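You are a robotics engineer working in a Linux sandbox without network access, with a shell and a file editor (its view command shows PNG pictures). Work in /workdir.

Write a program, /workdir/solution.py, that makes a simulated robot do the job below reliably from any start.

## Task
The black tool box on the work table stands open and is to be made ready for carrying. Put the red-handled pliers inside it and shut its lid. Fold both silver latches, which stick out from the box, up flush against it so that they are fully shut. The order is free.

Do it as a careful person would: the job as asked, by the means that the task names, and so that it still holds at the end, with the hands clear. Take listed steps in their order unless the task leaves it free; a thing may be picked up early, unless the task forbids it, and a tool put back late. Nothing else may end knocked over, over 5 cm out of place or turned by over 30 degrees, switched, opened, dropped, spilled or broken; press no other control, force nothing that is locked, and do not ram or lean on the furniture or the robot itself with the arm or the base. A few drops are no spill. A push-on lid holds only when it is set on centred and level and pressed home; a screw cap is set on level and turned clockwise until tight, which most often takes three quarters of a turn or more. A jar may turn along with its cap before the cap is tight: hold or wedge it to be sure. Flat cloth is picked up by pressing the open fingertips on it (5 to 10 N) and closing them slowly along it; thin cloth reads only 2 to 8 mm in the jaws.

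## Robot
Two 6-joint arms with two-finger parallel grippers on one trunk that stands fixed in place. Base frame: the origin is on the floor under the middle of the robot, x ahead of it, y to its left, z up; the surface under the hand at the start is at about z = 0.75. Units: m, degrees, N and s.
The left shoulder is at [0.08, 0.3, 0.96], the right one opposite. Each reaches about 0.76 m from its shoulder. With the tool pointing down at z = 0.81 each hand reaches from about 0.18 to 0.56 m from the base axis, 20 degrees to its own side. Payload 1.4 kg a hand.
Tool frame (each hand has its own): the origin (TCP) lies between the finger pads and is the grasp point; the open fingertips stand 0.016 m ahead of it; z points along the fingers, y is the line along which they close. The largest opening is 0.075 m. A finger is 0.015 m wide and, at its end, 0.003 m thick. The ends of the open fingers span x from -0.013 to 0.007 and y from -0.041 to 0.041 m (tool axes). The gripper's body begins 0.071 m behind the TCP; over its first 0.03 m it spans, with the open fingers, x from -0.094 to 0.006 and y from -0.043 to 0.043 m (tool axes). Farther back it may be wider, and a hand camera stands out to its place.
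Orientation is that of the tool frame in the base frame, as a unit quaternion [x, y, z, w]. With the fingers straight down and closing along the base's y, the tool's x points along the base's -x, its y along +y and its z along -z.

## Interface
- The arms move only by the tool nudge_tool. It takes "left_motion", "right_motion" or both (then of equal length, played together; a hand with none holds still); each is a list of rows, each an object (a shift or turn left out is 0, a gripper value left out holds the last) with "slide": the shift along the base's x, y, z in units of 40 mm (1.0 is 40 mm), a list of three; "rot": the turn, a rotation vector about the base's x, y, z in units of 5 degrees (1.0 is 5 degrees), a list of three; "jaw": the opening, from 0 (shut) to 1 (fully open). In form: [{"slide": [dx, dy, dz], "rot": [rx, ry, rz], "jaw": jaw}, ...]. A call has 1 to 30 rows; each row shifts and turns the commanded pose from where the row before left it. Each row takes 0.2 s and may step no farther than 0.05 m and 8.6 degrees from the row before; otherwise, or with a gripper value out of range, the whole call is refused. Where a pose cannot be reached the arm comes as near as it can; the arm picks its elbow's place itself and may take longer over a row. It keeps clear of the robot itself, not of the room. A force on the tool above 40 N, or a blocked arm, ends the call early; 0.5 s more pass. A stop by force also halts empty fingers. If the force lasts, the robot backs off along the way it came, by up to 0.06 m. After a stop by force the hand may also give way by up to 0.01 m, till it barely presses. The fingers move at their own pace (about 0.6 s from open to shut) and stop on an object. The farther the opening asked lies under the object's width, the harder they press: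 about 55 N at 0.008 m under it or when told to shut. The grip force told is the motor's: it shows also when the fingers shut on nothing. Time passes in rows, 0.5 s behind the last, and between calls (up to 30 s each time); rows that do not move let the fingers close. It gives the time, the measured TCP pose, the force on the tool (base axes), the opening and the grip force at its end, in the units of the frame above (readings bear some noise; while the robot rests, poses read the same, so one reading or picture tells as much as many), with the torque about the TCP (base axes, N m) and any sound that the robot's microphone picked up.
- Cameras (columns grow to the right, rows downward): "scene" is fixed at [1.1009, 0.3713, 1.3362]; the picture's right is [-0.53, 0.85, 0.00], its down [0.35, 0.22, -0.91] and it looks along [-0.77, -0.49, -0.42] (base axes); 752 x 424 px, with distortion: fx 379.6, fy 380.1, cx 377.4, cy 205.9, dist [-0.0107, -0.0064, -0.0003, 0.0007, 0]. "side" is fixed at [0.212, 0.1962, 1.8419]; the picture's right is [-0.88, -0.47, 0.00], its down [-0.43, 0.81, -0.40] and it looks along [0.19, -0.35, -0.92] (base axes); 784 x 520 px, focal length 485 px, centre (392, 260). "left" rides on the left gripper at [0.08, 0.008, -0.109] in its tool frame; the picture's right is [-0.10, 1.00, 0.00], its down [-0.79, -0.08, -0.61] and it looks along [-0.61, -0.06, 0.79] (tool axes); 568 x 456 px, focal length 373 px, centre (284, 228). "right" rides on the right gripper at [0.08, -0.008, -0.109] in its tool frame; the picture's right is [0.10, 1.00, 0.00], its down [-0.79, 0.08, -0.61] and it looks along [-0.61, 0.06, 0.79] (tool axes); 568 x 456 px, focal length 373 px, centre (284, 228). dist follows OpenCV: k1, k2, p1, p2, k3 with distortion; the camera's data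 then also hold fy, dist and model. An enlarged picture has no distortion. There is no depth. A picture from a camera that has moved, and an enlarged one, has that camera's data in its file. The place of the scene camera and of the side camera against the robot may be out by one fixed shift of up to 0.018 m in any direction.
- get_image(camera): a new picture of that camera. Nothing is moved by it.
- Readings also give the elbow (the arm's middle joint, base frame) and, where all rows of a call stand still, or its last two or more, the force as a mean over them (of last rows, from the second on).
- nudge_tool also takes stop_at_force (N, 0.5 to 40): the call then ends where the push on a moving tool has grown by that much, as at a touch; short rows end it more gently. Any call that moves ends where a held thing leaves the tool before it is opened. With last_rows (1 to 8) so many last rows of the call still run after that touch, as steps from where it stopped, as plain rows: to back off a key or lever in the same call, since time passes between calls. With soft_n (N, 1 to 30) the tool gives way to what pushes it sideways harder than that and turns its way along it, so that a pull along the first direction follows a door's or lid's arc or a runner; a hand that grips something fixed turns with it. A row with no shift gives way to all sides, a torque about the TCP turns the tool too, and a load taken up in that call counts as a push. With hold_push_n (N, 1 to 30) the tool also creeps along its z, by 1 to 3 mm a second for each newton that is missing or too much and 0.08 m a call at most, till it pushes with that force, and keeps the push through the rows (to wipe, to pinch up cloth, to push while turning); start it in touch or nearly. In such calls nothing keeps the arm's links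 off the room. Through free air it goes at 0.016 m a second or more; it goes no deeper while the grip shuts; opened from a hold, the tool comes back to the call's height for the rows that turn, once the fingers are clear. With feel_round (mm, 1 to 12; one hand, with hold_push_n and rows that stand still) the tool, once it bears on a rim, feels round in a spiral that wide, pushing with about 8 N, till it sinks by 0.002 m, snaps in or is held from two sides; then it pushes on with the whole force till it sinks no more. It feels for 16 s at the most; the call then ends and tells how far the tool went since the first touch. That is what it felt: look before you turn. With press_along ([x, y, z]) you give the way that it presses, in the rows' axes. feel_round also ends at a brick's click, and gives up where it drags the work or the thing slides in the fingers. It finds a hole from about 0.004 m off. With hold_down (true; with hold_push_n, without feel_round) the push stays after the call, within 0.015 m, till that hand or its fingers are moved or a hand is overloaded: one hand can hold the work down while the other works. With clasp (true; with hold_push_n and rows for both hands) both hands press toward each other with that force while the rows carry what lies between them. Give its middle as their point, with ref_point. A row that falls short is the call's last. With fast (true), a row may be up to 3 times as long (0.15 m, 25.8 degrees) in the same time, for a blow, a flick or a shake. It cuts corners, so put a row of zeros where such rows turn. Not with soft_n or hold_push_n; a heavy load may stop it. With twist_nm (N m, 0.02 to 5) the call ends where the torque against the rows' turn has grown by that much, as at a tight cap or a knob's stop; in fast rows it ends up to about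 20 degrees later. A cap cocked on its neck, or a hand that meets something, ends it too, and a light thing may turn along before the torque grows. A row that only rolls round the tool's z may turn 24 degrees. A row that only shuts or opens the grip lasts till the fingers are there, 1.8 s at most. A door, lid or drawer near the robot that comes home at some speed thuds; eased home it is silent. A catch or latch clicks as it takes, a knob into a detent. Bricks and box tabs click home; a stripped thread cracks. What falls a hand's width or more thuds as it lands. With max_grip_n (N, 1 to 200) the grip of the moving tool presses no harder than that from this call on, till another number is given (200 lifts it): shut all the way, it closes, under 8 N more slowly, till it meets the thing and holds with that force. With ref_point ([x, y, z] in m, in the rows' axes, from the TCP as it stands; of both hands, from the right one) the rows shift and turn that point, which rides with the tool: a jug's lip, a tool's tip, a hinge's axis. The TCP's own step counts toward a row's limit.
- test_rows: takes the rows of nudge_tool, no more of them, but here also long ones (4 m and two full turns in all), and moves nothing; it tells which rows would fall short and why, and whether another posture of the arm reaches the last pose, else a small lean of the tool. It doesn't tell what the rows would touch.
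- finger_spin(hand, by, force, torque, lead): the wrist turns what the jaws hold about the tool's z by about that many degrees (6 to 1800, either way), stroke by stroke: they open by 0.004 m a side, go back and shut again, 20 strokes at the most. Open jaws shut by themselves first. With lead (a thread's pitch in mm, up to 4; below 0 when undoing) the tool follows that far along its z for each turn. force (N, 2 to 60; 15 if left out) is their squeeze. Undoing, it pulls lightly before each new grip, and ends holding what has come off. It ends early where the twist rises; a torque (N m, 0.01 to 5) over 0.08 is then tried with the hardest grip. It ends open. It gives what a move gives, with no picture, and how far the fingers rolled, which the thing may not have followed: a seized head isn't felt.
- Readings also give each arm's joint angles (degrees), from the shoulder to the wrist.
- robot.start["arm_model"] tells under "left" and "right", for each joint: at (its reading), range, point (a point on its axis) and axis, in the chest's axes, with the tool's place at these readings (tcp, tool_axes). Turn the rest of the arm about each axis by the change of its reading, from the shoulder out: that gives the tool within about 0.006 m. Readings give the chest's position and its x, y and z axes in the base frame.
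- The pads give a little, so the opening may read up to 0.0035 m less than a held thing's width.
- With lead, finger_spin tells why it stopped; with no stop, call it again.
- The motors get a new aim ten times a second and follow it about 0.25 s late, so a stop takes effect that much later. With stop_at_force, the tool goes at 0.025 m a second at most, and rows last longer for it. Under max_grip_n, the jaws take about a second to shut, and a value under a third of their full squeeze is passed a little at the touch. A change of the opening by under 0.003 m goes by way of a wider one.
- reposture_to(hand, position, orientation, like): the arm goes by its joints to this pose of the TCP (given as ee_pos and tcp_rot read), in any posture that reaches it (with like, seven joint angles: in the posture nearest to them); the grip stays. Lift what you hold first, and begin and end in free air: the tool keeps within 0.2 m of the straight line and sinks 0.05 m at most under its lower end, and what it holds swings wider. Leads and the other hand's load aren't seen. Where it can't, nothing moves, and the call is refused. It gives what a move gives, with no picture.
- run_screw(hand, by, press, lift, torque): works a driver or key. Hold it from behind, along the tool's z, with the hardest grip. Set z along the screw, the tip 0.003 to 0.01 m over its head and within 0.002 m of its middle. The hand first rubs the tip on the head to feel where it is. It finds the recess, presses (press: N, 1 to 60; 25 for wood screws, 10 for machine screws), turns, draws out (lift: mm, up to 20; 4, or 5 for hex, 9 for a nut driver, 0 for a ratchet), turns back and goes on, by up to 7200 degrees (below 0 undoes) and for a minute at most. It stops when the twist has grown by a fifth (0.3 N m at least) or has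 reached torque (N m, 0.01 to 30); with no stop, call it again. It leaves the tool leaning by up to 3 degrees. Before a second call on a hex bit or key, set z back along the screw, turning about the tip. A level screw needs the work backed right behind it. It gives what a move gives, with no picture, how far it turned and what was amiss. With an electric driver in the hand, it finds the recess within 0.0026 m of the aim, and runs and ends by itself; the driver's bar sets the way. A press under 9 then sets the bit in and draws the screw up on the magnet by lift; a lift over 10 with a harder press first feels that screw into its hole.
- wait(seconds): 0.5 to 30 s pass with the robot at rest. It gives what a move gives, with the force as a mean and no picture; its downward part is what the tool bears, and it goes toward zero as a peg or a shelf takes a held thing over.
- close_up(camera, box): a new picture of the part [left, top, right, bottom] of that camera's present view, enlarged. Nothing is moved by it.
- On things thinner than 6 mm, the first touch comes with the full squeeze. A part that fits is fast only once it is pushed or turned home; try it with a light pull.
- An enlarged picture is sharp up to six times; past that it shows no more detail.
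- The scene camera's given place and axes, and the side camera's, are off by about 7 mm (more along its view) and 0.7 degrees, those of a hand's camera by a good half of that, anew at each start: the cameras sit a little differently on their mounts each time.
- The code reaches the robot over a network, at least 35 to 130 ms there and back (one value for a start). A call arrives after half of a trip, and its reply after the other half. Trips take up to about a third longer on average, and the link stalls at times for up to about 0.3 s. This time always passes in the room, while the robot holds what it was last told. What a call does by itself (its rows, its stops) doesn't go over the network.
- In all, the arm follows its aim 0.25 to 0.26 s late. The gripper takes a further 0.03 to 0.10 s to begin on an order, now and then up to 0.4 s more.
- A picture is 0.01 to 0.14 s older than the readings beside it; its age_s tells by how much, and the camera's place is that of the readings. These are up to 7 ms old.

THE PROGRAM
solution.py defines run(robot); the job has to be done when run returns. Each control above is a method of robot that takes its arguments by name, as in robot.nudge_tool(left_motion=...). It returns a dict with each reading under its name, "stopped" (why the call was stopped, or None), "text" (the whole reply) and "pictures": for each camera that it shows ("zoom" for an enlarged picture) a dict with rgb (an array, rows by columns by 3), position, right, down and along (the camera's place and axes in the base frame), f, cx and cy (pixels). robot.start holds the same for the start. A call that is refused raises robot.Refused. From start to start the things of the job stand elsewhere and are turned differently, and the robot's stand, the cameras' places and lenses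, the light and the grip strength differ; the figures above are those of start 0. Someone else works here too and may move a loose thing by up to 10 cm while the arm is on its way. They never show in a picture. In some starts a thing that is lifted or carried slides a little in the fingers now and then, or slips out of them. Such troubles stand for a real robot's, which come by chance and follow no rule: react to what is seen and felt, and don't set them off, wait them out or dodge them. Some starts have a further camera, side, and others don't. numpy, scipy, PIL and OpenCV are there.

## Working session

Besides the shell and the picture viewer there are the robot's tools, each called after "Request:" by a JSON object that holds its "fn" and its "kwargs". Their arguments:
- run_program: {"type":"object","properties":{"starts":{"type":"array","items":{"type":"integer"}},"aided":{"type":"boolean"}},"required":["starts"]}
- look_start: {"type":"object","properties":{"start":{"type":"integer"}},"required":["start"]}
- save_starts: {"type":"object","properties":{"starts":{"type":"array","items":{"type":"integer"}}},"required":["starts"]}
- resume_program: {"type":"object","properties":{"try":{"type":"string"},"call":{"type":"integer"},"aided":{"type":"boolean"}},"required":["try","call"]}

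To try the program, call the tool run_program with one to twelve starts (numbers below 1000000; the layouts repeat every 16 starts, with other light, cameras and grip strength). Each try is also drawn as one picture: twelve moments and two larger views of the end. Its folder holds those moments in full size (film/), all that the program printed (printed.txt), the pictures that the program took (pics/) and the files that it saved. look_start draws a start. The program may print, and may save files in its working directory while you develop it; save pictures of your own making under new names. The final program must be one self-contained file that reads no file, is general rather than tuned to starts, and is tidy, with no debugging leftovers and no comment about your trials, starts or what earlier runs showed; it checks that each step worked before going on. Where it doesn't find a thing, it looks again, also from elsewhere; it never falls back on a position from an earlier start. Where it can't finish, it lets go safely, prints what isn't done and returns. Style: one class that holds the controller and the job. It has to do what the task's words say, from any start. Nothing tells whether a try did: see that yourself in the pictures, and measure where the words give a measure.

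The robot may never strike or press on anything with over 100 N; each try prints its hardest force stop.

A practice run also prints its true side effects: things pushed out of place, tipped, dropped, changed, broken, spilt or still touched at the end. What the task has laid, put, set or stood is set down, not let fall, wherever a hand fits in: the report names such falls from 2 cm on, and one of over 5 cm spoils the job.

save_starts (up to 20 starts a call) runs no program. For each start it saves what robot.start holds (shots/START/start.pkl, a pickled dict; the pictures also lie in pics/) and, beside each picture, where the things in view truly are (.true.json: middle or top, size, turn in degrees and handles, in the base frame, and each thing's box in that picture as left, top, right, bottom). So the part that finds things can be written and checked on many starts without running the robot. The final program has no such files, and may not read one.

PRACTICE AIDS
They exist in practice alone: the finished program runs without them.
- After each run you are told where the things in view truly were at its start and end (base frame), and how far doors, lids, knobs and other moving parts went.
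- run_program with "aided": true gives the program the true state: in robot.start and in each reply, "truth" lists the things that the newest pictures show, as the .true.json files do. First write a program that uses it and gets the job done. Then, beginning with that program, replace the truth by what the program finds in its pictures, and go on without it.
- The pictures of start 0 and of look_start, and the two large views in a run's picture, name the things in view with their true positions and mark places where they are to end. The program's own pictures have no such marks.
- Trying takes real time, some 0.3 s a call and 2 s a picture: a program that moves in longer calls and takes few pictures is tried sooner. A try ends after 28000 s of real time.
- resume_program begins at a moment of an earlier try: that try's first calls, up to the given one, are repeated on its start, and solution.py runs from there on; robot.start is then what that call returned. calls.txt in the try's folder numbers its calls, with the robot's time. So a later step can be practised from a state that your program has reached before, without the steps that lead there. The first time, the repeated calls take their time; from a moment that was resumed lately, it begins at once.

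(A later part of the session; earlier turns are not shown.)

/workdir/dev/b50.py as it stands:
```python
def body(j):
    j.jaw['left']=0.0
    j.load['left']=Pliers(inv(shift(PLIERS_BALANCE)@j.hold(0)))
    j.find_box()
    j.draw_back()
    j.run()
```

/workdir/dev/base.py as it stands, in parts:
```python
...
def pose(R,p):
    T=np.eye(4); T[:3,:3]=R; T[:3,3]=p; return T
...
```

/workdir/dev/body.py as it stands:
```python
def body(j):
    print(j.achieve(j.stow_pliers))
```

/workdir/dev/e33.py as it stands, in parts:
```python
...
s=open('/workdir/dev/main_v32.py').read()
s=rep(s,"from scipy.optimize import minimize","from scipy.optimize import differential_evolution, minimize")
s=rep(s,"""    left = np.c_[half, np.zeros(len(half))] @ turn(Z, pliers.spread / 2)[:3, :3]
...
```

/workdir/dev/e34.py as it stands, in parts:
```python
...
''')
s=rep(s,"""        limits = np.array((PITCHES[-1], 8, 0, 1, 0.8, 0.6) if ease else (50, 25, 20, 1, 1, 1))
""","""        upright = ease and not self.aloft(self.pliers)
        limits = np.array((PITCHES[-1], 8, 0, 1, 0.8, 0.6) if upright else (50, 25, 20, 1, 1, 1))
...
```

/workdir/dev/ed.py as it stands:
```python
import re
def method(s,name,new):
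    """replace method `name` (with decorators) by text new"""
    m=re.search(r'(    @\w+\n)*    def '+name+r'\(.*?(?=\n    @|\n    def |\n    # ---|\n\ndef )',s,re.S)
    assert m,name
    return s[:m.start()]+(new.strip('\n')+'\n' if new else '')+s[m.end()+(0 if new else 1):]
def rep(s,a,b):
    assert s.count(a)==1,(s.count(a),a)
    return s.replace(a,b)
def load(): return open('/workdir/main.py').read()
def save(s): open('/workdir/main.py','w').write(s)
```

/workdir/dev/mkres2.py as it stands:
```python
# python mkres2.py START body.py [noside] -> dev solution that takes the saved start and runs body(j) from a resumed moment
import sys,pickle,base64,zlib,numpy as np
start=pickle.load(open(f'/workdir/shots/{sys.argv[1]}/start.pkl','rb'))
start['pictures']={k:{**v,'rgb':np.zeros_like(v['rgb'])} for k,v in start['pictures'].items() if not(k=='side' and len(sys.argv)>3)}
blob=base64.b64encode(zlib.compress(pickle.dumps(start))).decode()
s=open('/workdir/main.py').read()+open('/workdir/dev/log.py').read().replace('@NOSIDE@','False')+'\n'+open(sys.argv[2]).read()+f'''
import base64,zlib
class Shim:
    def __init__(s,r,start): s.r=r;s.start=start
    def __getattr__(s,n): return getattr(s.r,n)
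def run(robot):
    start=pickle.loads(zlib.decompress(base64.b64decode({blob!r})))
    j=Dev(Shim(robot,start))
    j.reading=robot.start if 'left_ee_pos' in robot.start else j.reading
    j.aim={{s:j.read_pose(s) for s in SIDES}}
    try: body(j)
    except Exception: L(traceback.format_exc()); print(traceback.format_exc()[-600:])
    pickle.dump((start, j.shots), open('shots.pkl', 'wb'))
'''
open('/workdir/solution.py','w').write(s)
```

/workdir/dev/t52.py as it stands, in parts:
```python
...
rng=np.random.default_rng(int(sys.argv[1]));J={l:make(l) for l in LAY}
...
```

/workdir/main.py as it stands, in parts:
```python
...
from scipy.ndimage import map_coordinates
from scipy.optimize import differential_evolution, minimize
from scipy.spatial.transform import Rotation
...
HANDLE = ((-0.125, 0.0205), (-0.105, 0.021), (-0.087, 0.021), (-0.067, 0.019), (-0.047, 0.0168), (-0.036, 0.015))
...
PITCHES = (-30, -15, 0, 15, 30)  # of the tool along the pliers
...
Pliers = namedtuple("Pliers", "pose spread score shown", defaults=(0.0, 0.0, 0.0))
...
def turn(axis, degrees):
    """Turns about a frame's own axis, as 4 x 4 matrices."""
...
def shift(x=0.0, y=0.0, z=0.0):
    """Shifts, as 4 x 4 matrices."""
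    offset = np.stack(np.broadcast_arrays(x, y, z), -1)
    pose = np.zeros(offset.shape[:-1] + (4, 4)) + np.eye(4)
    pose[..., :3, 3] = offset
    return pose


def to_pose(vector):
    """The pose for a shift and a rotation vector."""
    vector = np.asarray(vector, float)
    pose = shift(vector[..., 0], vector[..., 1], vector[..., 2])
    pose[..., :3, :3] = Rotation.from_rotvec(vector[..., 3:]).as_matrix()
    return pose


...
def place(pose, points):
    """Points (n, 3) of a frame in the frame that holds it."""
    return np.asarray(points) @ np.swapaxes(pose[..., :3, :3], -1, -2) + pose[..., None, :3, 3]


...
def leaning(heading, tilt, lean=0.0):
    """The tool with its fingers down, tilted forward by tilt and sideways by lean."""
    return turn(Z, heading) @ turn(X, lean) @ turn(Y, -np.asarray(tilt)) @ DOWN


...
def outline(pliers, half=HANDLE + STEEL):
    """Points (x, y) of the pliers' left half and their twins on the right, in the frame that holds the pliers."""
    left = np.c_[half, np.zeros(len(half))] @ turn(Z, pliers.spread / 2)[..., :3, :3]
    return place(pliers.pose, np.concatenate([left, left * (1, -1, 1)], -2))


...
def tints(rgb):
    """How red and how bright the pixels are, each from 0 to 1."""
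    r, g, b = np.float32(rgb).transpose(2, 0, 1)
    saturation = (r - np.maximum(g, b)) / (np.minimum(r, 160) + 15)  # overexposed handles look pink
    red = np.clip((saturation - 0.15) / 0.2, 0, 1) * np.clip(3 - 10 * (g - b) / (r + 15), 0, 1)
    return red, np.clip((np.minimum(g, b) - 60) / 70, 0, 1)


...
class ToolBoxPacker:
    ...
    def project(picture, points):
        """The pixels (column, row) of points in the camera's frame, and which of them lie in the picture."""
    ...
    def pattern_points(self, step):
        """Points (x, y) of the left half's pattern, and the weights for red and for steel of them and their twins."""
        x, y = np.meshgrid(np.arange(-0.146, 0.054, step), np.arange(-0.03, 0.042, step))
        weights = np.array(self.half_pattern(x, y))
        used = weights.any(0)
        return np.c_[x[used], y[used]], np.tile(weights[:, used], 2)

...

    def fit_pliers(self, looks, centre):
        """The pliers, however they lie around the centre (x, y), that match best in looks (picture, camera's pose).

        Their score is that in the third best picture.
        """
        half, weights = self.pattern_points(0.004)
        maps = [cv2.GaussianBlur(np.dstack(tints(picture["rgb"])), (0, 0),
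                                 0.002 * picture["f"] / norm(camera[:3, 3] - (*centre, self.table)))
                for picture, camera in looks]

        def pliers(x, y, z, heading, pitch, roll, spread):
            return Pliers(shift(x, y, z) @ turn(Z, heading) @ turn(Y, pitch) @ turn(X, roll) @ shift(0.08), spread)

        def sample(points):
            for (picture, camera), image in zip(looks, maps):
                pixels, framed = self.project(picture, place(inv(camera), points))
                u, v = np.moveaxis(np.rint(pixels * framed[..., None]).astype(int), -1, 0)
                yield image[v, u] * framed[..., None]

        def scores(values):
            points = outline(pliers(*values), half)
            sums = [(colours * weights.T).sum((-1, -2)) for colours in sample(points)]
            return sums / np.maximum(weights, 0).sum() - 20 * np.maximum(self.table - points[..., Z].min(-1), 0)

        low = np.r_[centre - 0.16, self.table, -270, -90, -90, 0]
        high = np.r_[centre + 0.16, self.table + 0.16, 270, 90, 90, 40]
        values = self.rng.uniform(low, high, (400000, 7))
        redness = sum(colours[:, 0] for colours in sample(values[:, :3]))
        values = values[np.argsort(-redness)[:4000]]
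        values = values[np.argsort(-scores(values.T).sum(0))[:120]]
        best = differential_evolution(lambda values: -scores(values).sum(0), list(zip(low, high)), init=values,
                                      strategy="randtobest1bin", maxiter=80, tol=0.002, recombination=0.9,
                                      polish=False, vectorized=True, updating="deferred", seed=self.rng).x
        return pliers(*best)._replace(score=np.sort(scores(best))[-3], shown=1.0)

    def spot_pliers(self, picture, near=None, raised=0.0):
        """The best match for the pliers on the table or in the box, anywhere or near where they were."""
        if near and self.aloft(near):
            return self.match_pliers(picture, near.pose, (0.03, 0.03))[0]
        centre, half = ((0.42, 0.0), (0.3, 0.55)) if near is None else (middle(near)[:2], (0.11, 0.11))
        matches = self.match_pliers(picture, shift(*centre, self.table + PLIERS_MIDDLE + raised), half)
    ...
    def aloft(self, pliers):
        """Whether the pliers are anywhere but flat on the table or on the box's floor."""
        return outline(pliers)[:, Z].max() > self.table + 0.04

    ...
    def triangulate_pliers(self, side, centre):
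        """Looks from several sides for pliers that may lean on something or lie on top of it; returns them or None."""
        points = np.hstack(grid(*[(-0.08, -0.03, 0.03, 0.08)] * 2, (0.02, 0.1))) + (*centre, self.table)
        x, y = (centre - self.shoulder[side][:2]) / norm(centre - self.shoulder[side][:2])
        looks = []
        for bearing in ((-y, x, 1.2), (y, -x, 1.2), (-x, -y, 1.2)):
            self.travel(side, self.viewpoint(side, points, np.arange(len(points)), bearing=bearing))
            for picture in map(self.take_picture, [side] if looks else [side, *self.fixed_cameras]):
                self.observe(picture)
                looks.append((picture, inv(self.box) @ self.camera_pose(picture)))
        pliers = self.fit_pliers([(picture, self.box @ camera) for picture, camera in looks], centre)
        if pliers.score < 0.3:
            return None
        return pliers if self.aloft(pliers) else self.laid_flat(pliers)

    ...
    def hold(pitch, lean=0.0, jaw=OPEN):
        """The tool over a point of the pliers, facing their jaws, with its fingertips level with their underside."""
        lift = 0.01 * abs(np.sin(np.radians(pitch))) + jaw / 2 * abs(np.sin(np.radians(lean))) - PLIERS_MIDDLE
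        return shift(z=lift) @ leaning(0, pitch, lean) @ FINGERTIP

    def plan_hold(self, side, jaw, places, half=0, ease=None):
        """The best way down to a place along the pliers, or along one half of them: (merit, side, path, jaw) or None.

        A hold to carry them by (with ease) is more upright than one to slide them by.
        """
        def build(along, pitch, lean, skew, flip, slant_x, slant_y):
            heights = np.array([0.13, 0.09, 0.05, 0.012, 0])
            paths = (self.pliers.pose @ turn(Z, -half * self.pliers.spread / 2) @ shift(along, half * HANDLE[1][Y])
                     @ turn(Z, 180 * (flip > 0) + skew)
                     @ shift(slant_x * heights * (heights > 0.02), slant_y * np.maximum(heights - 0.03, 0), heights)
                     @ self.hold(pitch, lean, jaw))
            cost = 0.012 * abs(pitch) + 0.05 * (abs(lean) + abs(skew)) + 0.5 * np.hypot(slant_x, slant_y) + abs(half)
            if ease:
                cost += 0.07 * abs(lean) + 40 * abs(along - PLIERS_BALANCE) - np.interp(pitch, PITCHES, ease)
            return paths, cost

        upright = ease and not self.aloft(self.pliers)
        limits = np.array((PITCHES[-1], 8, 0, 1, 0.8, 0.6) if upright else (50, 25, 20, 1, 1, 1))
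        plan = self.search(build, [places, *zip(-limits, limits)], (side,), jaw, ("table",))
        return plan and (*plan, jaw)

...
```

```bash
cd /workdir/dev; cp ../main.py main_v34.py; cat > e35.py <<'E'
from ed import *
s=open('/workdir/dev/main_v34.py').read()
s=rep(s,"from scipy.optimize import differential_evolution, minimize","from scipy.optimize import minimize")
s=method(s,'fit_pliers','''
    def fit_pliers(self, looks, centre):
        """The pliers, however they lie around the centre (x, y), that match best in looks (picture, camera's pose).

        Many guesses are bred, each with a handle through a spot that is red from all sides.
        The score is that in the third best picture.
        """
        half, weights = self.pattern_points(0.004)
        maps = [cv2.GaussianBlur(np.dstack(tints(picture["rgb"])), (0, 0),
                                 0.002 * picture["f"] / norm(camera[:3, 3] - (*centre, self.table)))
                for picture, camera in looks]

        def pliers(handle, spread):
            return Pliers(handle @ shift(*np.negative(HANDLE[2])) @ turn(Z, spread / 2), spread)

        def sample(points):
            for (picture, camera), image in zip(looks, maps):
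                pixels, framed = self.project(picture, place(inv(camera), points))
                u, v = np.moveaxis(np.rint(pixels * framed[..., None]).astype(int), -1, 0)
                yield image[v, u] * framed[..., None]

        def scores(guess):
            points = outline(guess, half)
            sums = [(colours * weights.T).sum((-1, -2)) for colours in sample(points)]
            return sums / np.maximum(weights, 0).sum() - 20 * np.maximum(self.table - points[..., Z].min(-1), 0)

        spots = self.rng.uniform((-0.16, -0.16, 0), 0.16, (400000, 3)) + (*centre, self.table)
        spots = spots[np.argsort(-sum(colours[:, 0] for colours in sample(spots)))[:300]]
        handles, spreads = to_pose(np.c_[spots, self.rng.normal(0, 2, spots.shape)]), np.zeros(len(spots))
        for scale in 0.87 ** np.arange(24):
            changes = scale * self.rng.normal(size=(24, len(spreads), 7)) * (0.02, 0.008, 0.008, 1.5, 0.7, 0.7, 15)
            changes[1:] *= self.rng.random(changes[1:].shape) < 0.5
            changes[0] = 0
            handles = handles @ to_pose(changes[..., :6].reshape(-1, 6)).reshape(len(changes), -1, 4, 4)
            spreads = np.clip(spreads + changes[..., 6], 0, 40)
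            totals = scores(pliers(handles, spreads)).sum(0)
            kept = np.argsort(-totals.max(0))[:int(0.75 * totals.shape[1]) + 2]
            handles, spreads = (values[totals.argmax(0)[kept], kept] for values in (handles, spreads))
        best = pliers(handles[0], spreads[0])
        return Pliers(best.pose @ turn(X, 180 * (best.pose[Z, Z] < 0)), best.spread, np.sort(scores(best))[-3], 1.0)
''')
s=rep(s,"if pliers.score < 0.3:","if pliers.score < 0.38:")
s=rep(s,'''                     @ self.hold(pitch, lean, jaw))
''','''                     @ (leaning(0, pitch, lean) if self.aloft(self.pliers) else self.hold(pitch, lean, jaw)))
''')
s=rep(s,'''        upright = ease and not self.aloft(self.pliers)
        limits = np.array((PITCHES[-1], 8, 0, 1, 0.8, 0.6) if upright else (50, 25, 20, 1, 1, 1))
''','''        limits = np.array((PITCHES[-1], 8, 0, 1, 0.8, 0.6) if ease else (50, 25, 20, 1, 1, 1))
''')
save(s)
E
python e35.py; cat t52.py; grep -n "fit3d" ../runs/038_start707077/log.txt | head -3 | cut -c1-600
```

```text
from t41 import *
def propped(j,rng):
    while True:
        kind=rng.choice(['end','end','front','seat','corner'])
        tilt=rng.uniform(42,68);jaws_up=rng.uniform()<0.6;skew=rng.uniform(-25,25)
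        if kind=='seat':
            return kind,Pliers(shift(rng.uniform(.42,.55),rng.uniform(-.4,-.25),0.83)@turn(Z,rng.uniform(-180,180)))
        if kind=='corner':
            return kind,Pliers(j.box@shift(-DEPTH+0.04,-LENGTH+0.04,RIM+0.009)@turn(Z,-45+180*jaws_up+skew/2)@shift(0.047))
        wall=shift(rng.uniform(-.07,.07),-LENGTH)@turn(Z,90) if kind=='end' else shift(-DEPTH,rng.choice([rng.uniform(-.06,.06),rng.uniform(-.19,-.16)]))
        s=np.sin(np.radians(tilt));L=min(0.165,(RIM+0.004)/s)
        f=j.box@wall@shift(-0.012)@turn(Z,skew)@shift(-L*np.cos(np.radians(tilt)),0,0.002)@turn(Y,-tilt)
        return f'{kind} {tilt:.0f} {"jaws" if jaws_up else "handles"}',Pliers(f@(shift(0.125) if jaws_up else shift(0.04)@turn(Z,180)),4)
def trial(j):
    out=''
    for n in range(4):
        j.q={s:j.inverse(s,j.rest_pose(s))[0] for s in SIDES};j.load={s:None for s in SIDES}
        sides=[s for s in SIDES if j.distance_to(s,j.pliers)<0.6]
        g=j.plan_grasp(sides)
        if g:
            side=g[1]
            try: j.travel(side,g[2][0],OPEN)
            except RuntimeError: return out+' NOWAYIN'
            j.move(side,g[2]);load=Pliers(inv(j.tool(side))@j.pliers.pose)
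            out+=f" grasp {side[0]} {g[0]:.1f} pitch {np.degrees(np.arcsin(load.pose[2,0])):.0f} tool {np.degrees(np.arccos(-j.tool(side)[2,2])):.0f}"
            l=j.plan_lifting(side,load)
            if l:
                j.load[side]=load;j.move(side,l[2])
                p=j.plan_setting_down(side,load)
                if not p: return out+' NOSET'
                try: j.travel(side,p[2][0],HELD)
                except RuntimeError: return out+' NOWAY'
                z=place(p[2][-1],outline(load))[:,Z]
                return out+f' lift {l[0]:.1f} set {p[0]:.1f} fall {(z.mean()-z.min())*1000:.0f}'
            out+=' NOLIFT'
        else:
            g=j.plan_tugging(sides)
            if not g: return out+' NOTUG'
            side=g[1];j.move(side,g[2])
        b=j.pliers;j.tug(side);c=j.pliers.pose@inv(b.pose)
        out+=f" tug {side[0]} {g[0]:.1f} {np.round((middle(j.pliers)-middle(b))[:2]*1000)} {np.degrees(np.arctan2(c[1,0],c[0,0])):.0f};"
        return out
rng=np.random.default_rng(int(sys.argv[1]));J={l:make(l) for l in LAY}
for n in range(int(sys.argv[2])):
    l=rng.choice(list(LAY));j=J[l];k,j.pliers=propped(j,rng)
    print(l,k,middle(j.pliers),trial(j),flush=True)
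38:        fit3d score 0.61 at [ 0.48  -0.118  0.84 ] x [0.444 0.028 0.896] z [-0.895 -0.034  0.445] spread 4 eyes [[0.25, -0.11, 1.23], [0.46, -0.09, 1.95], [0.96, 0.69, 1.27], [0.44, -0.24, 1.08], [0.31, -0.03, 1.09]] truth {'name': 'pliers', 'centre': [0.484, -0.126, 0.829], 'size': [0.173, 0.04, 0.016], 'yaw': 11.0, 'tilt': 66, 'foot_top_z': [0.746, 0.912], 'handles': [[0.467, -0.122, 0.792]]}
77:        fit3d score 0.46 at [ 0.479 -0.117  0.845] x [0.344 0.016 0.939] z [-0.935  0.098  0.341] spread 3 eyes [[0.35, 0.15, 1.23], [0.46, -0.08, 1.95], [0.96, 0.69, 1.27], [0.19, -0.09, 1.06], [0.3, 0.16, 1.13]] truth {'name': 'pliers', 'centre': [0.484, -0.126, 0.829], 'size': [0.173, 0.04, 0.016], 'yaw': 11.0, 'tilt': 66, 'foot_top_z': [0.746, 0.912], 'handles': [[0.467, -0.122, 0.792]]}
143:        fit3d score 0.61 at [ 0.482 -0.109  0.836] x [ 0.55  -0.019  0.835] z [-0.83  -0.119  0.544] spread 0 eyes [[0.24, -0.2, 1.09], [0.46, -0.08, 1.95], [0.96, 0.69, 1.27], [0.42, -0.31, 1.11], [0.2, -0.28, 1.18]] truth {'name': 'pliers', 'centre': [0.482, -0.114, 0.828], 'size': [0.173, 0.04, 0.016], 'yaw': -6.0, 'tilt': 63, 'foot_top_z': [0.747, 0.91], 'handles': [[0.463, -0.105, 0.793]]}
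```

```bash
cd /workdir/dev; export OMP_NUM_THREADS=1 OPENBLAS_NUM_THREADS=1; (timeout 400 python t52.py 1 14 > /tmp/k1.txt &) ; timeout 400 python t52.py 2 14; sleep 20; cat /tmp/k1.txt; python mkres2.py 707077 b50.py
```

```text
F end 50 handles [ 0.37  -0.11   0.825]  grasp l 4.2 pitch 30 tool 22 lift 2.0 set 2.3 fall 8
F seat [ 0.536 -0.274  0.83 ]  grasp r 3.4 pitch -30 tool 30 lift 2.2 set 2.4 fall 7
F front 59 jaws [0.481 0.211 0.829]  grasp l 2.9 pitch 6 tool 65 lift 2.1 set 2.2 fall 10
C end 51 jaws [ 0.475 -0.157  0.812]  grasp r 3.6 pitch 0 tool 53 lift 2.2 set 0.6 fall 12
B corner [ 0.427 -0.043  0.884]  grasp l 2.5 pitch -30 tool 29 lift 1.3 set 2.3 fall 7
C seat [ 0.476 -0.314  0.83 ]  grasp r 4.1 pitch 30 tool 30 lift 2.5 set 1.9 fall 17
A front 55 jaws [0.461 0.058 0.823]  grasp l 4.0 pitch -15 tool 41 lift 2.2 set 1.9 fall 17
D seat [ 0.475 -0.271  0.83 ]  grasp r 3.9 pitch -30 tool 30 lift 2.4 set 2.1 fall 15
B end 43 handles [ 0.436 -0.193  0.817]  grasp r 4.5 pitch -17 tool 62 lift 2.2 set 2.2 fall 12
C corner [0.461 0.003 0.884]  grasp r 2.0 pitch -30 tool 31 lift 1.3 set 2.2 fall 14
A seat [ 0.483 -0.276  0.83 ]  tug r 2.3 [-80. -80.] 0;
A end 64 jaws [ 0.414 -0.205  0.821]  grasp r 4.5 pitch -2 tool 64 lift 2.3 set 2.0 fall 17
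E seat [ 0.443 -0.31   0.83 ]  grasp r 3.9 pitch 0 tool 0 lift 2.4 set 1.1 fall 18
D corner [ 0.497 -0.033  0.884]  grasp r 1.7 pitch -30 tool 31 lift 1.3 set 2.0 fall 14
D front 67 jaws [0.537 0.106 0.83 ]  grasp l 2.5 pitch -26 tool 41 lift 2.2 set 1.3 fall 11
F end 56 jaws [ 0.382 -0.12   0.816]  grasp r 4.0 pitch 3 tool 62 lift 2.2 set 1.4 fall 16
C corner [ 0.461 -0.007  0.884]  grasp l 2.3 pitch -30 tool 29 lift 1.3 set 2.3 fall 8
C corner [ 0.461 -0.007  0.884]  grasp l 2.2 pitch -30 tool 28 lift 1.3 set 2.3 fall 8
A end 49 jaws [ 0.461 -0.287  0.81 ]  grasp r 4.7 pitch -15 tool 36 lift 2.2 set 2.3 fall 9
F end 56 jaws [ 0.41  -0.147  0.816]  grasp r 3.8 pitch 3 tool 61 lift 2.2 set 1.3 fall 19
F front 45 handles [0.31  0.061 0.823]  grasp r 3.9 pitch 30 tool 16 lift 1.8 set 2.3 fall 8
C end 56 jaws [ 0.446 -0.112  0.816]  grasp l 4.3 pitch 0 tool 58 lift 2.1 set 2.1 fall 11
F corner [ 0.392 -0.007  0.884]  grasp l 2.7 pitch -26 tool 25 lift 1.4 set 2.4 fall 6
E front 55 handles [ 0.446 -0.021  0.84 ]  grasp l 2.8 pitch -24 tool 80 lift 1.9 set 2.3 fall 4
F corner [ 0.391 -0.007  0.884]  grasp l 2.5 pitch -30 tool 28 lift 1.3 set 2.4 fall 6
B end 64 handles [ 0.399 -0.109  0.839]  grasp r 3.0 pitch -6 tool 72 lift 2.2 set 2.0 fall 16
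F corner [0.391 0.003 0.884]  grasp r 2.6 pitch -30 tool 31 lift 1.4 set 2.4 fall 6
A corner [ 0.426 -0.103  0.884]  grasp r 2.6 pitch -30 tool 31 lift 1.3 set 2.4 fall 6
```

Request:
{"fn": "resume_program", "kwargs": {"try": "036_start707077", "call": 43, "aided": true}}

```text
start 707077: the program ran to its end; ended at 307 s after 85 calls; force stops 0; side effects: none; picture: runs/039_start707077/film.png
truly, at the start (base frame, m): pliers middle [0.298, -0.154, 0.758], turned 14.0 degrees; tool box top [0.622, 0.07, 0.76], turned -135.0 degrees; tool box lid middle [0.742, -0.059, 0.975], turned to 105.0 degrees (shut 0.0, open 105.0); left catch middle [0.607, 0.236, 0.841], turned to 100.0 degrees (shut 0.0, open 100.0); right catch middle [0.452, 0.081, 0.835], turned to 100.0 degrees (shut 0.0, open 100.0); screw middle [0.537, -0.221, 0.821], turned -135.0 degrees; chair seat middle [0.538, -0.492, 0.79], turned -135.0 degrees; tool box middle [0.621, 0.069, 0.82], turned -135.0 degrees; screw middle [0.713, -0.192, 0.769], turned 156.0 degrees; washer middle [0.731, -0.283, 0.751], turned -135.0 degrees; screw middle [0.732, -0.197, 0.771], turned -19.0 degrees; screw middle [0.74, -0.206, 0.77], turned -131.0 degrees; screw middle [0.753, -0.229, 0.766], turned -109.0 degrees; screw middle [0.757, -0.247, 0.766], turned -138.0 degrees; screw middle [0.744, -0.181, 0.767], turned 75.0 degrees; screw middle [0.749, -0.2, 0.771], turned -158.0 degrees
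truly, at the end (base frame, m): tool box lid middle [0.615, 0.072, 0.921], turned to -0.0 degrees (shut 0.0, open 105.0); left catch middle [0.613, 0.231, 0.872], turned to 0.0 degrees (shut 0.0, open 100.0); right catch middle [0.458, 0.074, 0.869], turned to 0.0 degrees (shut 0.0, open 100.0); flat screwdriver middle [0.336, -0.679, 0.764], turned -39.0 degrees; chair seat middle [0.538, -0.492, 0.79], turned -135.0 degrees; tension knob middle [0.159, -0.78, 0.846], turned to 720.0 degrees (shut 0.0, open 2160.0); screw middle [0.537, -0.221, 0.821], turned -135.0 degrees; gas lift column middle [0.221, -0.834, 1.078], slid to 0.1 (shut 0.0, open 0.1); screw middle [0.622, -0.316, 0.821], turned -135.0 degrees; rocking housing middle [0.201, -0.816, 0.809], turned to -0.0 degrees (shut 0.0, open 12.0)
truly, parts that move: tool box lid turns from 0 (shut) to 105 (open) degrees: 105 at the start, -0 to 105 on the way, -0 at the end; left catch turns from 0 (shut) to 100 (open) degrees: 100 at the start, -0 to 100 on the way, 0 at the end; right catch turns from 0 (shut) to 100 (open) degrees: 100 at the start, 0 to 100 on the way, 0 at the end; tension knob turns from 0 (shut) to 2160 (open) degrees: 720 at the start, 720 to 720 on the way, 720 at the end; gas lift column slides from 0 (shut) to 100 (open) mm: 100 at the start, 100 to 100 on the way, 100 at the end; rocking housing turns from 0 (shut) to 12 (open) degrees: -0 at the start, -0 to -0 on the way, -0 at the end
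Done: the pliers are in the box, and its lid and both latches are shut.
```

```bash
cd /workdir; cp dev/main_v32.py solution.py; grep -v "observe\|picture #\|travel\|settle" runs/039_start707077/log.txt | cut -c1-230 | head -75
```

```text
find_box []
draw_back []
  back_off ['left']
  back_off ['right']
  l t126.0 n30 tip [-0.4    0.109  0.236] err [119. -47.  12.] [ 10.    2.2 -46.3] trim [0. 0. 0.] F [1.5, -0.4, -2.2] T [0.08, -0.05, -0.01] w 0.0488   | 
  l t129.0 n12 tip [-0.515  0.062  0.228] err [ 6. -3.  3.] [0.9 2.4 0.4] trim [0. 0. 0.] F [4.1, 1.4, -0.3] T [0.04, 0.02, -0.02] w 0.0488   | 
find_box []
stow_pliers []
  set_down ['left']
    find_box []
    search (2.21, 'left', [[-34.0, 45.0, 42.0, 60.0, -5.0, 104.0], [-33.0, 66.0, 50.0, 44.0, -2.0, 104.0]])
      l t146.2 n30 tip [-0.206  0.106  0.241] err [-43. 256.   4.] [-17.1  11.1  60.3] trim [0. 0. 0.] F [7.0, -0.3, 1.2] T [-0.09, 0.14, 0.04] w 0.0488   | lid 105.0 L 100.0 R 100.0 box [0.621, 0.069, 0.82] pl [0.545, 0.281, 1.01
      l t150.3 n18 tip [ 0.    -0.051  0.236] err [-3.  3. -5.] [-0.3  1.   0.6] trim [0. 0. 0.] F [-9.4, 6.3, -6.1] T [0.0, 0.04, 0.06] w 0.0488   | lid 105.0 L 100.0 R 100.0 box [0.621, 0.069, 0.82] pl [0.587, 0.021, 1.005] 49.0
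      l t152.2 n2 tip [ 0.    -0.051  0.228] err [ -1.  -1. -18.] [0.3 2.  0.2] trim [-1.  4.  5.] F [7.9, -5.5, 1.5] T [0.08, 0.05, 0.08] w 0.0488   | lid 105.0 L 100.0 R 100.0 box [0.621, 0.069, 0.82] pl [0.581, 0.026, 0.998] 48
      l t153.2 n2 tip [ 0.005 -0.049  0.255] err [-1. -1. -1.] [-1.   0.   0.2] trim [ 1.  2. 15.] F [-6.3, 4.0, -4.1] T [-0.04, -0.1, 0.05] w 0.0488   | lid 105.0 L 100.0 R 100.0 box [0.621, 0.069, 0.82] pl [0.584, 0.024, 1.027] 
      l t154.2 n2 tip [ 0.003 -0.051  0.235] err [-2.  0. -9.] [0.  1.3 0.2] trim [1. 1. 3.] F [-0.9, 1.1, -1.4] T [0.09, 0.11, 0.02] w 0.0488   | lid 105.0 L 100.0 R 100.0 box [0.621, 0.069, 0.82] pl [0.583, 0.025, 1.006] 48.0 ti
      l t154.9 n1 tip [ 0.004 -0.05   0.242] err [-1.  1. -6.] [-0.4  0.8  0.3] trim [2. 0. 8.] F [-6.7, 3.6, -5.5] T [-0.04, -0.03, 0.03] w 0.0488   | lid 105.0 L 100.0 R 100.0 box [0.621, 0.069, 0.82] pl [0.584, 0.024, 1.014] 48
    l t159.9 n22 tip [ 0.012 -0.049  0.031] err [-2. -1.  1.] [-0.5  0.   0.4] trim [2. 0. 8.] F [-4.2, 2.9, 0.4] T [0.02, -0.01, 0.04] w 0.0488   | lid 105.0 L 100.0 R 100.0 box [0.621, 0.069, 0.82] pl [0.598, 0.024, 0.802] 46.0 
    let_go ['left']
      touch_down ['left']
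        l t160.7 n1 tip [ 0.013 -0.049  0.03 ] err [-0. -2.  4.] [-0.7 -0.3  0.4] trim [2. 0. 8.] F [-0.3, 0.7, 0.6] T [0.03, -0.01, 0.03] w 0.0488   | lid 105.0 L 100.0 R 100.0 box [0.621, 0.069, 0.82] pl [0.6, 0.024, 0.8] 46.0 t
        l t161.4 n1 tip [ 0.012 -0.049  0.025] err [-1. -1.  3.] [-0.6 -0.1  0.4] trim [2. 0. 8.] F [-1.1, 0.3, -0.7] T [0.0, 0.02, 0.04] w 0.0488   | lid 105.0 L 100.0 R 100.0 box [0.621, 0.069, 0.82] pl [0.599, 0.024, 0.796] 46.
        l t162.2 n1 tip [ 0.012 -0.049  0.021] err [-1. -1.  3.] [-0.7 -0.2  0.4] trim [2. 0. 8.] F [-0.1, 0.2, -0.2] T [0.03, 0.01, 0.02] w 0.0488   | lid 105.0 L 100.0 R 100.0 box [0.621, 0.069, 0.82] pl [0.599, 0.024, 0.792] 46
        l t163.0 n1 tip [ 0.012 -0.05   0.016] err [-2. -1.  2.] [-0.6 -0.   0.4] trim [2. 0. 8.] F [-0.2, -0.9, -0.5] T [0.07, 0.07, 0.03] w 0.0488   | lid 105.0 L 100.0 R 100.0 box [0.621, 0.069, 0.82] pl [0.598, 0.025, 0.787] 4
        l t163.8 n1 tip [ 0.013 -0.049  0.013] err [-1. -1.  3.] [-0.7 -0.2  0.4] trim [2. 0. 8.] F [1.5, -1.6, 0.4] T [0.1, 0.05, -0.02] w 0.0488   | lid 105.0 L 100.0 R 100.0 box [0.621, 0.069, 0.82] pl [0.599, 0.024, 0.784] 46.
        l t164.5 n1 tip [ 0.013 -0.049  0.012] err [-1. -1.  6.] [-0.7 -0.2  0.4] trim [2. 0. 8.] F [-0.7, -1.1, 1.7] T [0.04, 0.18, 0.06] w 0.0488   | lid 105.0 L 100.0 R 100.0 box [0.621, 0.069, 0.82] pl [0.599, 0.024, 0.783] 46
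        l t165.3 n1 tip [ 0.013 -0.05   0.012] err [-1. -2. 10.] [-0.7 -0.2  0.4] trim [2. 0. 8.] F [-0.2, -0.3, 2.4] T [0.03, 0.23, 0.01] w 0.0488   | lid 105.0 L 100.0 R 100.0 box [0.621, 0.069, 0.82] pl [0.599, 0.024, 0.783] 46
        l t166.1 n1 tip [ 0.014 -0.049  0.009] err [-0. -1. 12.] [-0.8 -0.4  0.4] trim [2. 0. 8.] F [2.2, -1.6, 2.0] T [-0.03, 0.31, -0.04] w 0.0488   | lid 105.0 L 100.0 R 100.0 box [0.621, 0.069, 0.82] pl [0.6, 0.024, 0.78] 45.0
        l t166.8 n1 tip [ 0.015 -0.049  0.005] err [ 1. -2. 11.] [-0.9 -0.6  0.4] trim [2. 0. 8.] F [-1.4, -0.2, 2.3] T [0.04, 0.21, 0.03] w 0.0488   | lid 105.0 L 100.0 R 100.0 box [0.621, 0.069, 0.82] pl [0.602, 0.024, 0.775] 44
        l t167.6 n1 tip [ 0.016 -0.048  0.005] err [ 2. -2. 15.] [-1.1 -0.8  0.4] trim [2. 0. 8.] F [-1.4, 0.4, 2.7] T [0.03, 0.27, 0.04] w 0.0488   | lid 105.0 L 100.0 R 100.0 box [0.621, 0.069, 0.82] pl [0.603, 0.023, 0.775] 44.
        l t168.4 n1 tip [ 0.016 -0.048  0.005] err [ 2. -3. 19.] [-1.1 -1.1  0.5] trim [2. 0. 8.] F [3.0, -1.9, 3.7] T [0.06, 0.38, -0.01] w 0.0488   | lid 105.0 L 100.0 R 100.0 box [0.621, 0.069, 0.82] pl [0.603, 0.023, 0.775] 44
        l t169.1 n1 tip [ 0.018 -0.047  0.004] err [ 4. -3. 23.] [-1.3 -1.6  0.4] trim [2. 0. 8.] F [-0.5, 0.2, 5.5] T [0.03, 0.36, -0.04] w 0.0488   | lid 105.0 L 100.0 R 100.0 box [0.621, 0.069, 0.82] pl [0.605, 0.022, 0.776] 44
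        l t169.9 n1 tip [ 0.019 -0.048  0.004] err [ 4. -4. 27.] [-1.5 -1.7  0.4] trim [2. 0. 8.] F [-3.1, 0.7, 6.0] T [0.1, 0.37, -0.04] w 0.0488   | lid 105.0 L 100.0 R 100.0 box [0.621, 0.069, 0.82] pl [0.606, 0.022, 0.776] 44.
        l t170.7 n1 tip [ 0.022 -0.047  0.005] err [ 7. -5. 31.] [-1.7 -2.4  0.5] trim [2. 0. 8.] F [-0.2, -0.2, 7.4] T [0.0, 0.46, -0.04] w 0.0488   | lid 105.0 L 100.0 R 100.0 box [0.621, 0.069, 0.82] pl [0.608, 0.02, 0.776] 44.
      l t173.1 n4 tip [ 0.028 -0.047  0.01 ] err [10. -9. 37.] [-2.5 -3.6  0.2] trim [2. 0. 8.] F [1.6, -1.6, 1.5] T [-0.01, 0.0, 0.03] w 0.0667   | lid 105.0 L 100.0 R 100.0 box [0.621, 0.069, 0.82] pl [0.611, 0.017, 0.767] 44.0 
    l t177.0 n17 tip [ 0.011 -0.047  0.246] err [ 5. -1. -2.] [-1.  -0.7  0.4] trim [2. 0. 8.] F [1.7, -0.5, -0.5] T [-0.07, -0.02, -0.06] w 0.0667   | lid 105.0 L 100.0 R 100.0 box [0.621, 0.069, 0.82] pl [0.611, 0.017, 0.767] 44
stow_pliers []
  find_pliers []
    inspect_pliers ['left']
        l t179.6 n9 tip [-0.027 -0.031  0.245] err [ 6. -1. 10.] [-0.4 -2.2  0.3] trim [0. 0. 0.] F [6.6, -5.2, 4.1] T [0.09, 0.11, -0.08] w 0.0667   | lid 105.0 L 100.0 R 100.0 box [0.621, 0.069, 0.82] pl [0.611, 0.017, 0.767] 44
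      spot left score 0.91 shown 1.00 at [0.6   0.015 0.773] 43.7 spread 0 raised 0.000
shut_lid []
  search (2.15, 'right', [[-10.0, 21.0, 113.0, -47.0, -55.0, 17.0], [38.0, 16.0, 161.0, -74.0, -8.0, -89.0]])
  aim_at_box ['right']
      l t191.2 n30 tip [-0.51   0.057  0.236] err [8. 1. 9.] [1.5 1.6 0.3] trim [0. 0. 0.] F [3.2, 2.3, 2.8] T [0.02, 0.06, -0.06] w 0.0667   | lid 105.0 L 100.0 R 100.0 box [0.621, 0.069, 0.82] pl [0.611, 0.017, 0.767] 44.0 tilt 
    sight_box ['right']
        r t196.9 n24 tip [ 0.066 -0.239  0.224] err [ 2. -1.  3.] [-0.5 -0.6 -0.7] trim [0. 0. 0.] F [1.6, -1.0, 1.1] T [-0.02, 0.07, 0.01] w 0.0749   | lid 105.0 L 100.0 R 100.0 box [0.621, 0.069, 0.82] pl [0.611, 0.017, 0.767] 4
    r t201.3 n13 tip [ 0.181 -0.236  0.29 ] err [-3. -1.  1.] [-0.   0.3 -0.2] trim [0. 0. 0.] F [-3.0, 0.3, 1.6] T [-0.01, 0.12, 0.04] w 0.0749   | lid 105.0 L 100.0 R 100.0 box [0.621, 0.069, 0.82] pl [0.611, 0.017, 0.767] 44.0 
    r t202.1 n1 tip [ 0.181 -0.234  0.288] err [-3. -1. -0.] [-0.   0.5 -0.1] trim [ 2.  1. -1.] F [-3.6, -0.4, 0.0] T [0.02, 0.05, 0.08] w 0.0749   | lid 105.0 L 100.0 R 100.0 box [0.621, 0.069, 0.82] pl [0.611, 0.017, 0.767] 44.
  r t204.1 n7 tip [ 0.181 -0.154  0.291] err [-2. -0.  3.] [ 0.2 -0.5 -0. ] trim [ 2.  1. -1.] F [-7.1, 0.2, -0.8] T [0.05, -0.01, 0.06] w 0.0749   | lid 105.0 L 100.0 R 100.0 box [0.621, 0.069, 0.82] pl [0.611, 0.017, 0.767] 44.0
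  lower_lid ['right']
    r t208.2 n18 tip [-0.011 -0.154  0.248] err [ -3.   2. -15.] [-0.7  2.4  0.3] trim [0. 0. 0.] F [3.7, 2.6, -2.1] T [0.02, 0.01, -0.03] w 0.0749   | lid 36.8 L 100.0 R 100.0 box [0.621, 0.069, 0.82] pl [0.611, 0.017, 0.767] 44.
    r t213.4 n23 tip [-0.073 -0.164  0.158] err [-1. -2.  1.] [-0.6  0.1 -0.3] trim [0. 0. 0.] F [-3.4, -4.0, 5.1] T [-0.22, 0.19, 0.02] w 0.0749   | lid 2.0 L 100.0 R 100.0 box [0.62, 0.07, 0.819] pl [0.611, 0.018, 0.767] 44.0 ti
    r t218.0 n20 tip [-0.074 -0.236  0.153] err [-0.  1. -4.] [-0.9  0.2 -0.2] trim [0. 0. 0.] F [1.6, 2.2, -3.0] T [-0.07, 0.02, -0.03] w 0.0749  ['heard: thud'] | lid -0.0 L 100.0 R 100.0 box [0.62, 0.07, 0.819] pl [0.61, 0.017,
    find_box []
      angle lid 0.0
      angle lid 0.0
      lidangle 0.0
    check_part ['right', 1]
      back_off ['right']
      sight_box ['right']
          r t230.5 n29 tip [-0.101 -0.325  0.205] err [ 1. -2. -1.] [-0.3 -0.3  0. ] trim [0. 0. 0.] F [1.0, -0.7, -0.1] T [-0.06, 0.02, 0.07] w 0.0749   | lid -0.0 L 100.0 R 100.0 box [0.62, 0.07, 0.819] pl [0.61, 0.017, 0.767] 4
      angle lid 0.0
      lidangle 0.0
shut_lid []
fold_latch [3]
  search (1.49, 'left', [[0.0, 8.0, 151.0, -39.0, 51.0, -64.0], [-3.0, 11.0, 148.0, -41.0, 49.0, -66.0]])
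  aim_at_box ['left']
      r t241.8 n15 tip [ 0.137 -0.606  0.247] err [ 0.  1. -2.] [-0.3  0.3 -0. ] trim [0. 0. 0.] F [-3.0, 2.5, -4.2] T [-0.07, -0.02, -0.05] w 0.0749   | lid -0.0 L 100.0 R 100.0 box [0.62, 0.07, 0.819] pl [0.61, 0.017, 0.767] 44.
    sight_box ['left']
        l t247.7 n24 tip [-0.247 -0.15   0.194] err [9. 1. 7.] [ 1.9  1.7 -0.1] trim [0. 0. 0.] F [-1.6, 0.9, 0.6] T [0.09, 0.04, 0.06] w 0.0667   | lid -0.0 L 100.0 R 100.0 box [0.62, 0.07, 0.819] pl [0.61, 0.017, 0.767] 44.0 til
    l t250.5 n6 tip [-0.198 -0.11   0.167] err [ 2. -2.  7.] [ 1.2  1.9 -0.7] trim [0. 0. 0.] F [-3.2, 0.2, 1.9] T [-0.01, 0.07, -0.04] w 0.0   | lid -0.0 L 100.0 R 100.0 box [0.62, 0.07, 0.819] pl [0.61, 0.017, 0.767] 44.0 tilt 2
  l t252.2 n6 tip [-0.187 -0.107  0.058] err [ 5. -0.  8.] [ 1.3  1.4 -0.6] trim [0. 0. 0.] F [-2.3, 1.4, 4.2] T [-0.01, 0.02, -0.04] w 0.0   | lid -0.0 L 100.0 R 100.0 box [0.62, 0.07, 0.819] pl [0.61, 0.017, 0.767] 44.0 tilt 2
    l t253.0 n1 tip [-0.188 -0.109  0.051] err [ 6. -1.  8.] [ 1.4  1.1 -0.7] trim [-3.  0. -7.] F [1.1, 2.3, 2.0] T [0.04, 0.05, -0.02] w 0.0   | lid -0.0 L 100.0 R 100.0 box [0.62, 0.07, 0.819] pl [0.61, 0.017, 0.767] 44.0 tilt 
    l t253.8 n1 tip [-0.189 -0.11   0.05 ] err [ 7. -1.  9.] [ 1.4  1.2 -0.7] trim [-6.  1. -9.] F [0.4, 1.4, 2.8] T [0.0, 0.03, -0.05] w 0.0   | lid -0.0 L 100.0 R 100.0 box [0.62, 0.07, 0.819] pl [0.61, 0.017, 0.767] 44.0 tilt 2
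```

View /workdir/runs/039_start707077/film.png

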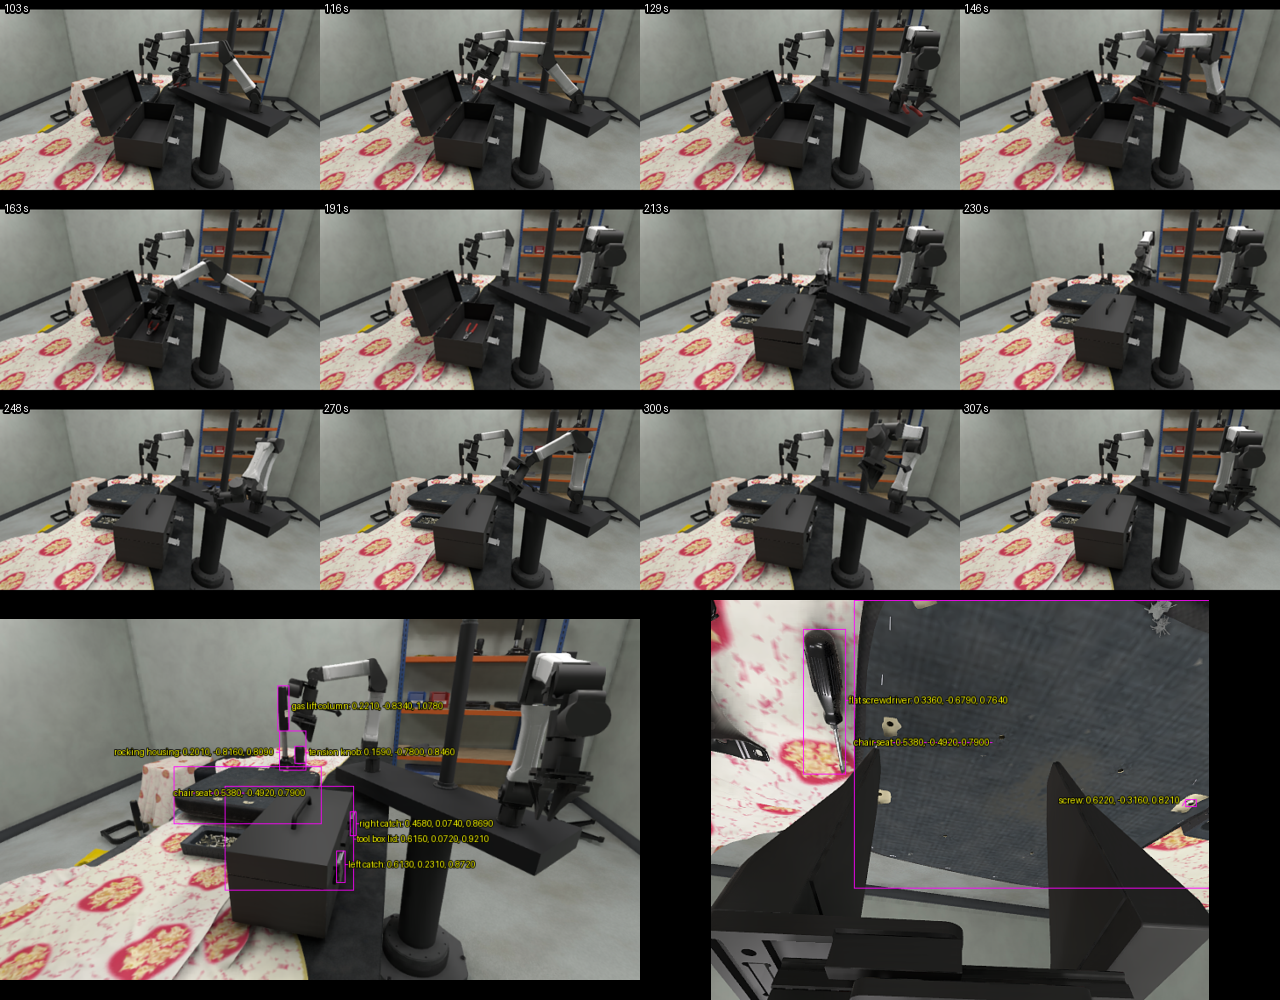

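```bash
cd /workdir; sed -n 38,56p runs/036_start707077/calls.txt | cut -c1-200; echo; head -12 runs/038_start707077/calls.txt | cut -c1-160; echo; head -14 runs/038_start707077/log.txt | cut -c1-220; echo; head -8 runs/039_start707077/calls.txt | cut -c1-160; head -12 runs/039_start707077/log.txt | cut -c1-200
```

```text
38 91.2 s get_image
39 94.7 s nudge_tool
40 102.5 s nudge_tool
41 102.5 s get_image
42 102.6 s get_image
43 114.5 s nudge_tool
44 116.1 s nudge_tool
45 122.7 s nudge_tool
46 126.9 s nudge_tool
47 127.7 s reposture_to
48 127.7 s get_image
49 127.8 s get_image
50 138.6 s nudge_tool
51 138.7 s get_image
52 144.7 s nudge_tool
53 144.8 s get_image
54 150.4 s nudge_tool
55 150.5 s get_image
56 152.7 s get_image

1 1.4 s nudge_tool
2 3.8 s nudge_tool
3 5.2 s nudge_tool
4 7.5 s nudge_tool
5 7.6 s get_image
6 7.7 s get_image
7 12.4 s get_image
8 18.6 s nudge_tool
9 18.6 s get_image
10 52.3 s nudge_tool
11 57.0 s nudge_tool
12 57.1 s get_image

find_box []
  picture #0 side
  picture #1 scene
  observe side True q 0.85 n [1553. 2083.   89.   58.] ang [  0.  105.   93.3  91.9] box [0.619 0.053 0.763] [  1.5  -0.3 -44.5] 
  observe scene False q 0.79 n [1459. 1413.   72.   53.] ang [  0.  105.  100.   99.6] box [0.62  0.054 0.769] [  1.5  -0.1 -44.5] 
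draw_back []
  l t120.9 n4 tip [ 0.003 -0.145  0.311] err [-1. -0. -0.] [0.1 0.  0. ] trim [0. 0. 0.] F [2.5, -2.5, 1.4] T [0.02, 0.02, -0.03] w 0.0179   | lid 105.0 L 100.0 R 100.0 box [0.621, 0.069, 0.82] pl [0.484, -0.126, 0.829] 
  back_off ['left']
  travel ['left']
    l t127.5 n30 tip [-0.343  0.11   0.267] err [158. -86.  42.] [ 17.7  -1.7 -67. ] trim [0. 0. 0.] F [4.9, -0.3, 3.2] T [0.05, -0.02, -0.01] w 0.0179   | lid 105.0 L 100.0 R 100.0 box [0.621, 0.069, 0.82] pl [0.484, -0
    l t131.7 n18 tip [-0.522  0.062  0.233] err [0. 1. 8.] [ 0.8  0.7 -0.3] trim [0. 0. 0.] F [2.5, 2.1, 2.3] T [0.0, 0.01, -0.05] w 0.0179   | lid 105.0 L 100.0 R 100.0 box [0.621, 0.069, 0.82] pl [0.484, -0.126, 0.829]
  back_off ['right']
find_box []
  picture #2 side

1 1.4 s nudge_tool
2 3.8 s nudge_tool
3 5.2 s nudge_tool
4 7.5 s nudge_tool
5 7.6 s get_image
6 7.7 s get_image
7 12.4 s get_image
8 18.6 s nudge_tool
find_box []
  picture #0 side
  picture #1 scene
  observe side True q 0.86 n [1592. 2089.   69.    0.] ang [  0.  105.   93.9 100. ] box [0.618 0.053 0.764] [  1.3  -0.3 -44.6] 
  observe scene False q 0.77 n [1466. 1414.   72.   53.] ang [  0.  105.  100.   99.7] box [0.62  0.055 0.77 ] [  1.4  -0.1 -44.5] 
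draw_back []
  back_off ['left']
  back_off ['right']
travel ['left']
  l t126.0 n30 tip [-0.4    0.109  0.236] err [119. -47.  12.] [ 10.    2.2 -46.3] trim [0. 0. 0.] F [1.5, -0.4, -2.2] T [0.08, -0.05, -0.01] w 0.0488   | 
  l t129.0 n12 tip [-0.515  0.062  0.228] err [ 6. -3.  3.] [0.9 2.4 0.4] trim [0. 0. 0.] F [4.1, 1.4, -0.3] T [0.04, 0.02, -0.02] w 0.0488   | 
find_box []
```

```bash
cd /workdir/dev; python mkres2.py 707077 b50.py; diff <(sed -n 40,48p ../runs/038_start707077/calls.txt) <(sed -n 40,48p ../runs/039_start707077/calls.txt)
```

```text
4,9c4,9
< 43 114.5 s nudge_tool
< 44 114.6 s get_image
< 45 114.7 s get_image
< 46 120.9 s nudge_tool
< 47 127.5 s nudge_tool
< 48 131.7 s nudge_tool
---
> 43 115.6 s nudge_tool
> 44 115.7 s get_image
> 45 115.7 s get_image
> 46 126.0 s nudge_tool
> 47 129.0 s nudge_tool
> 48 129.0 s get_image
```

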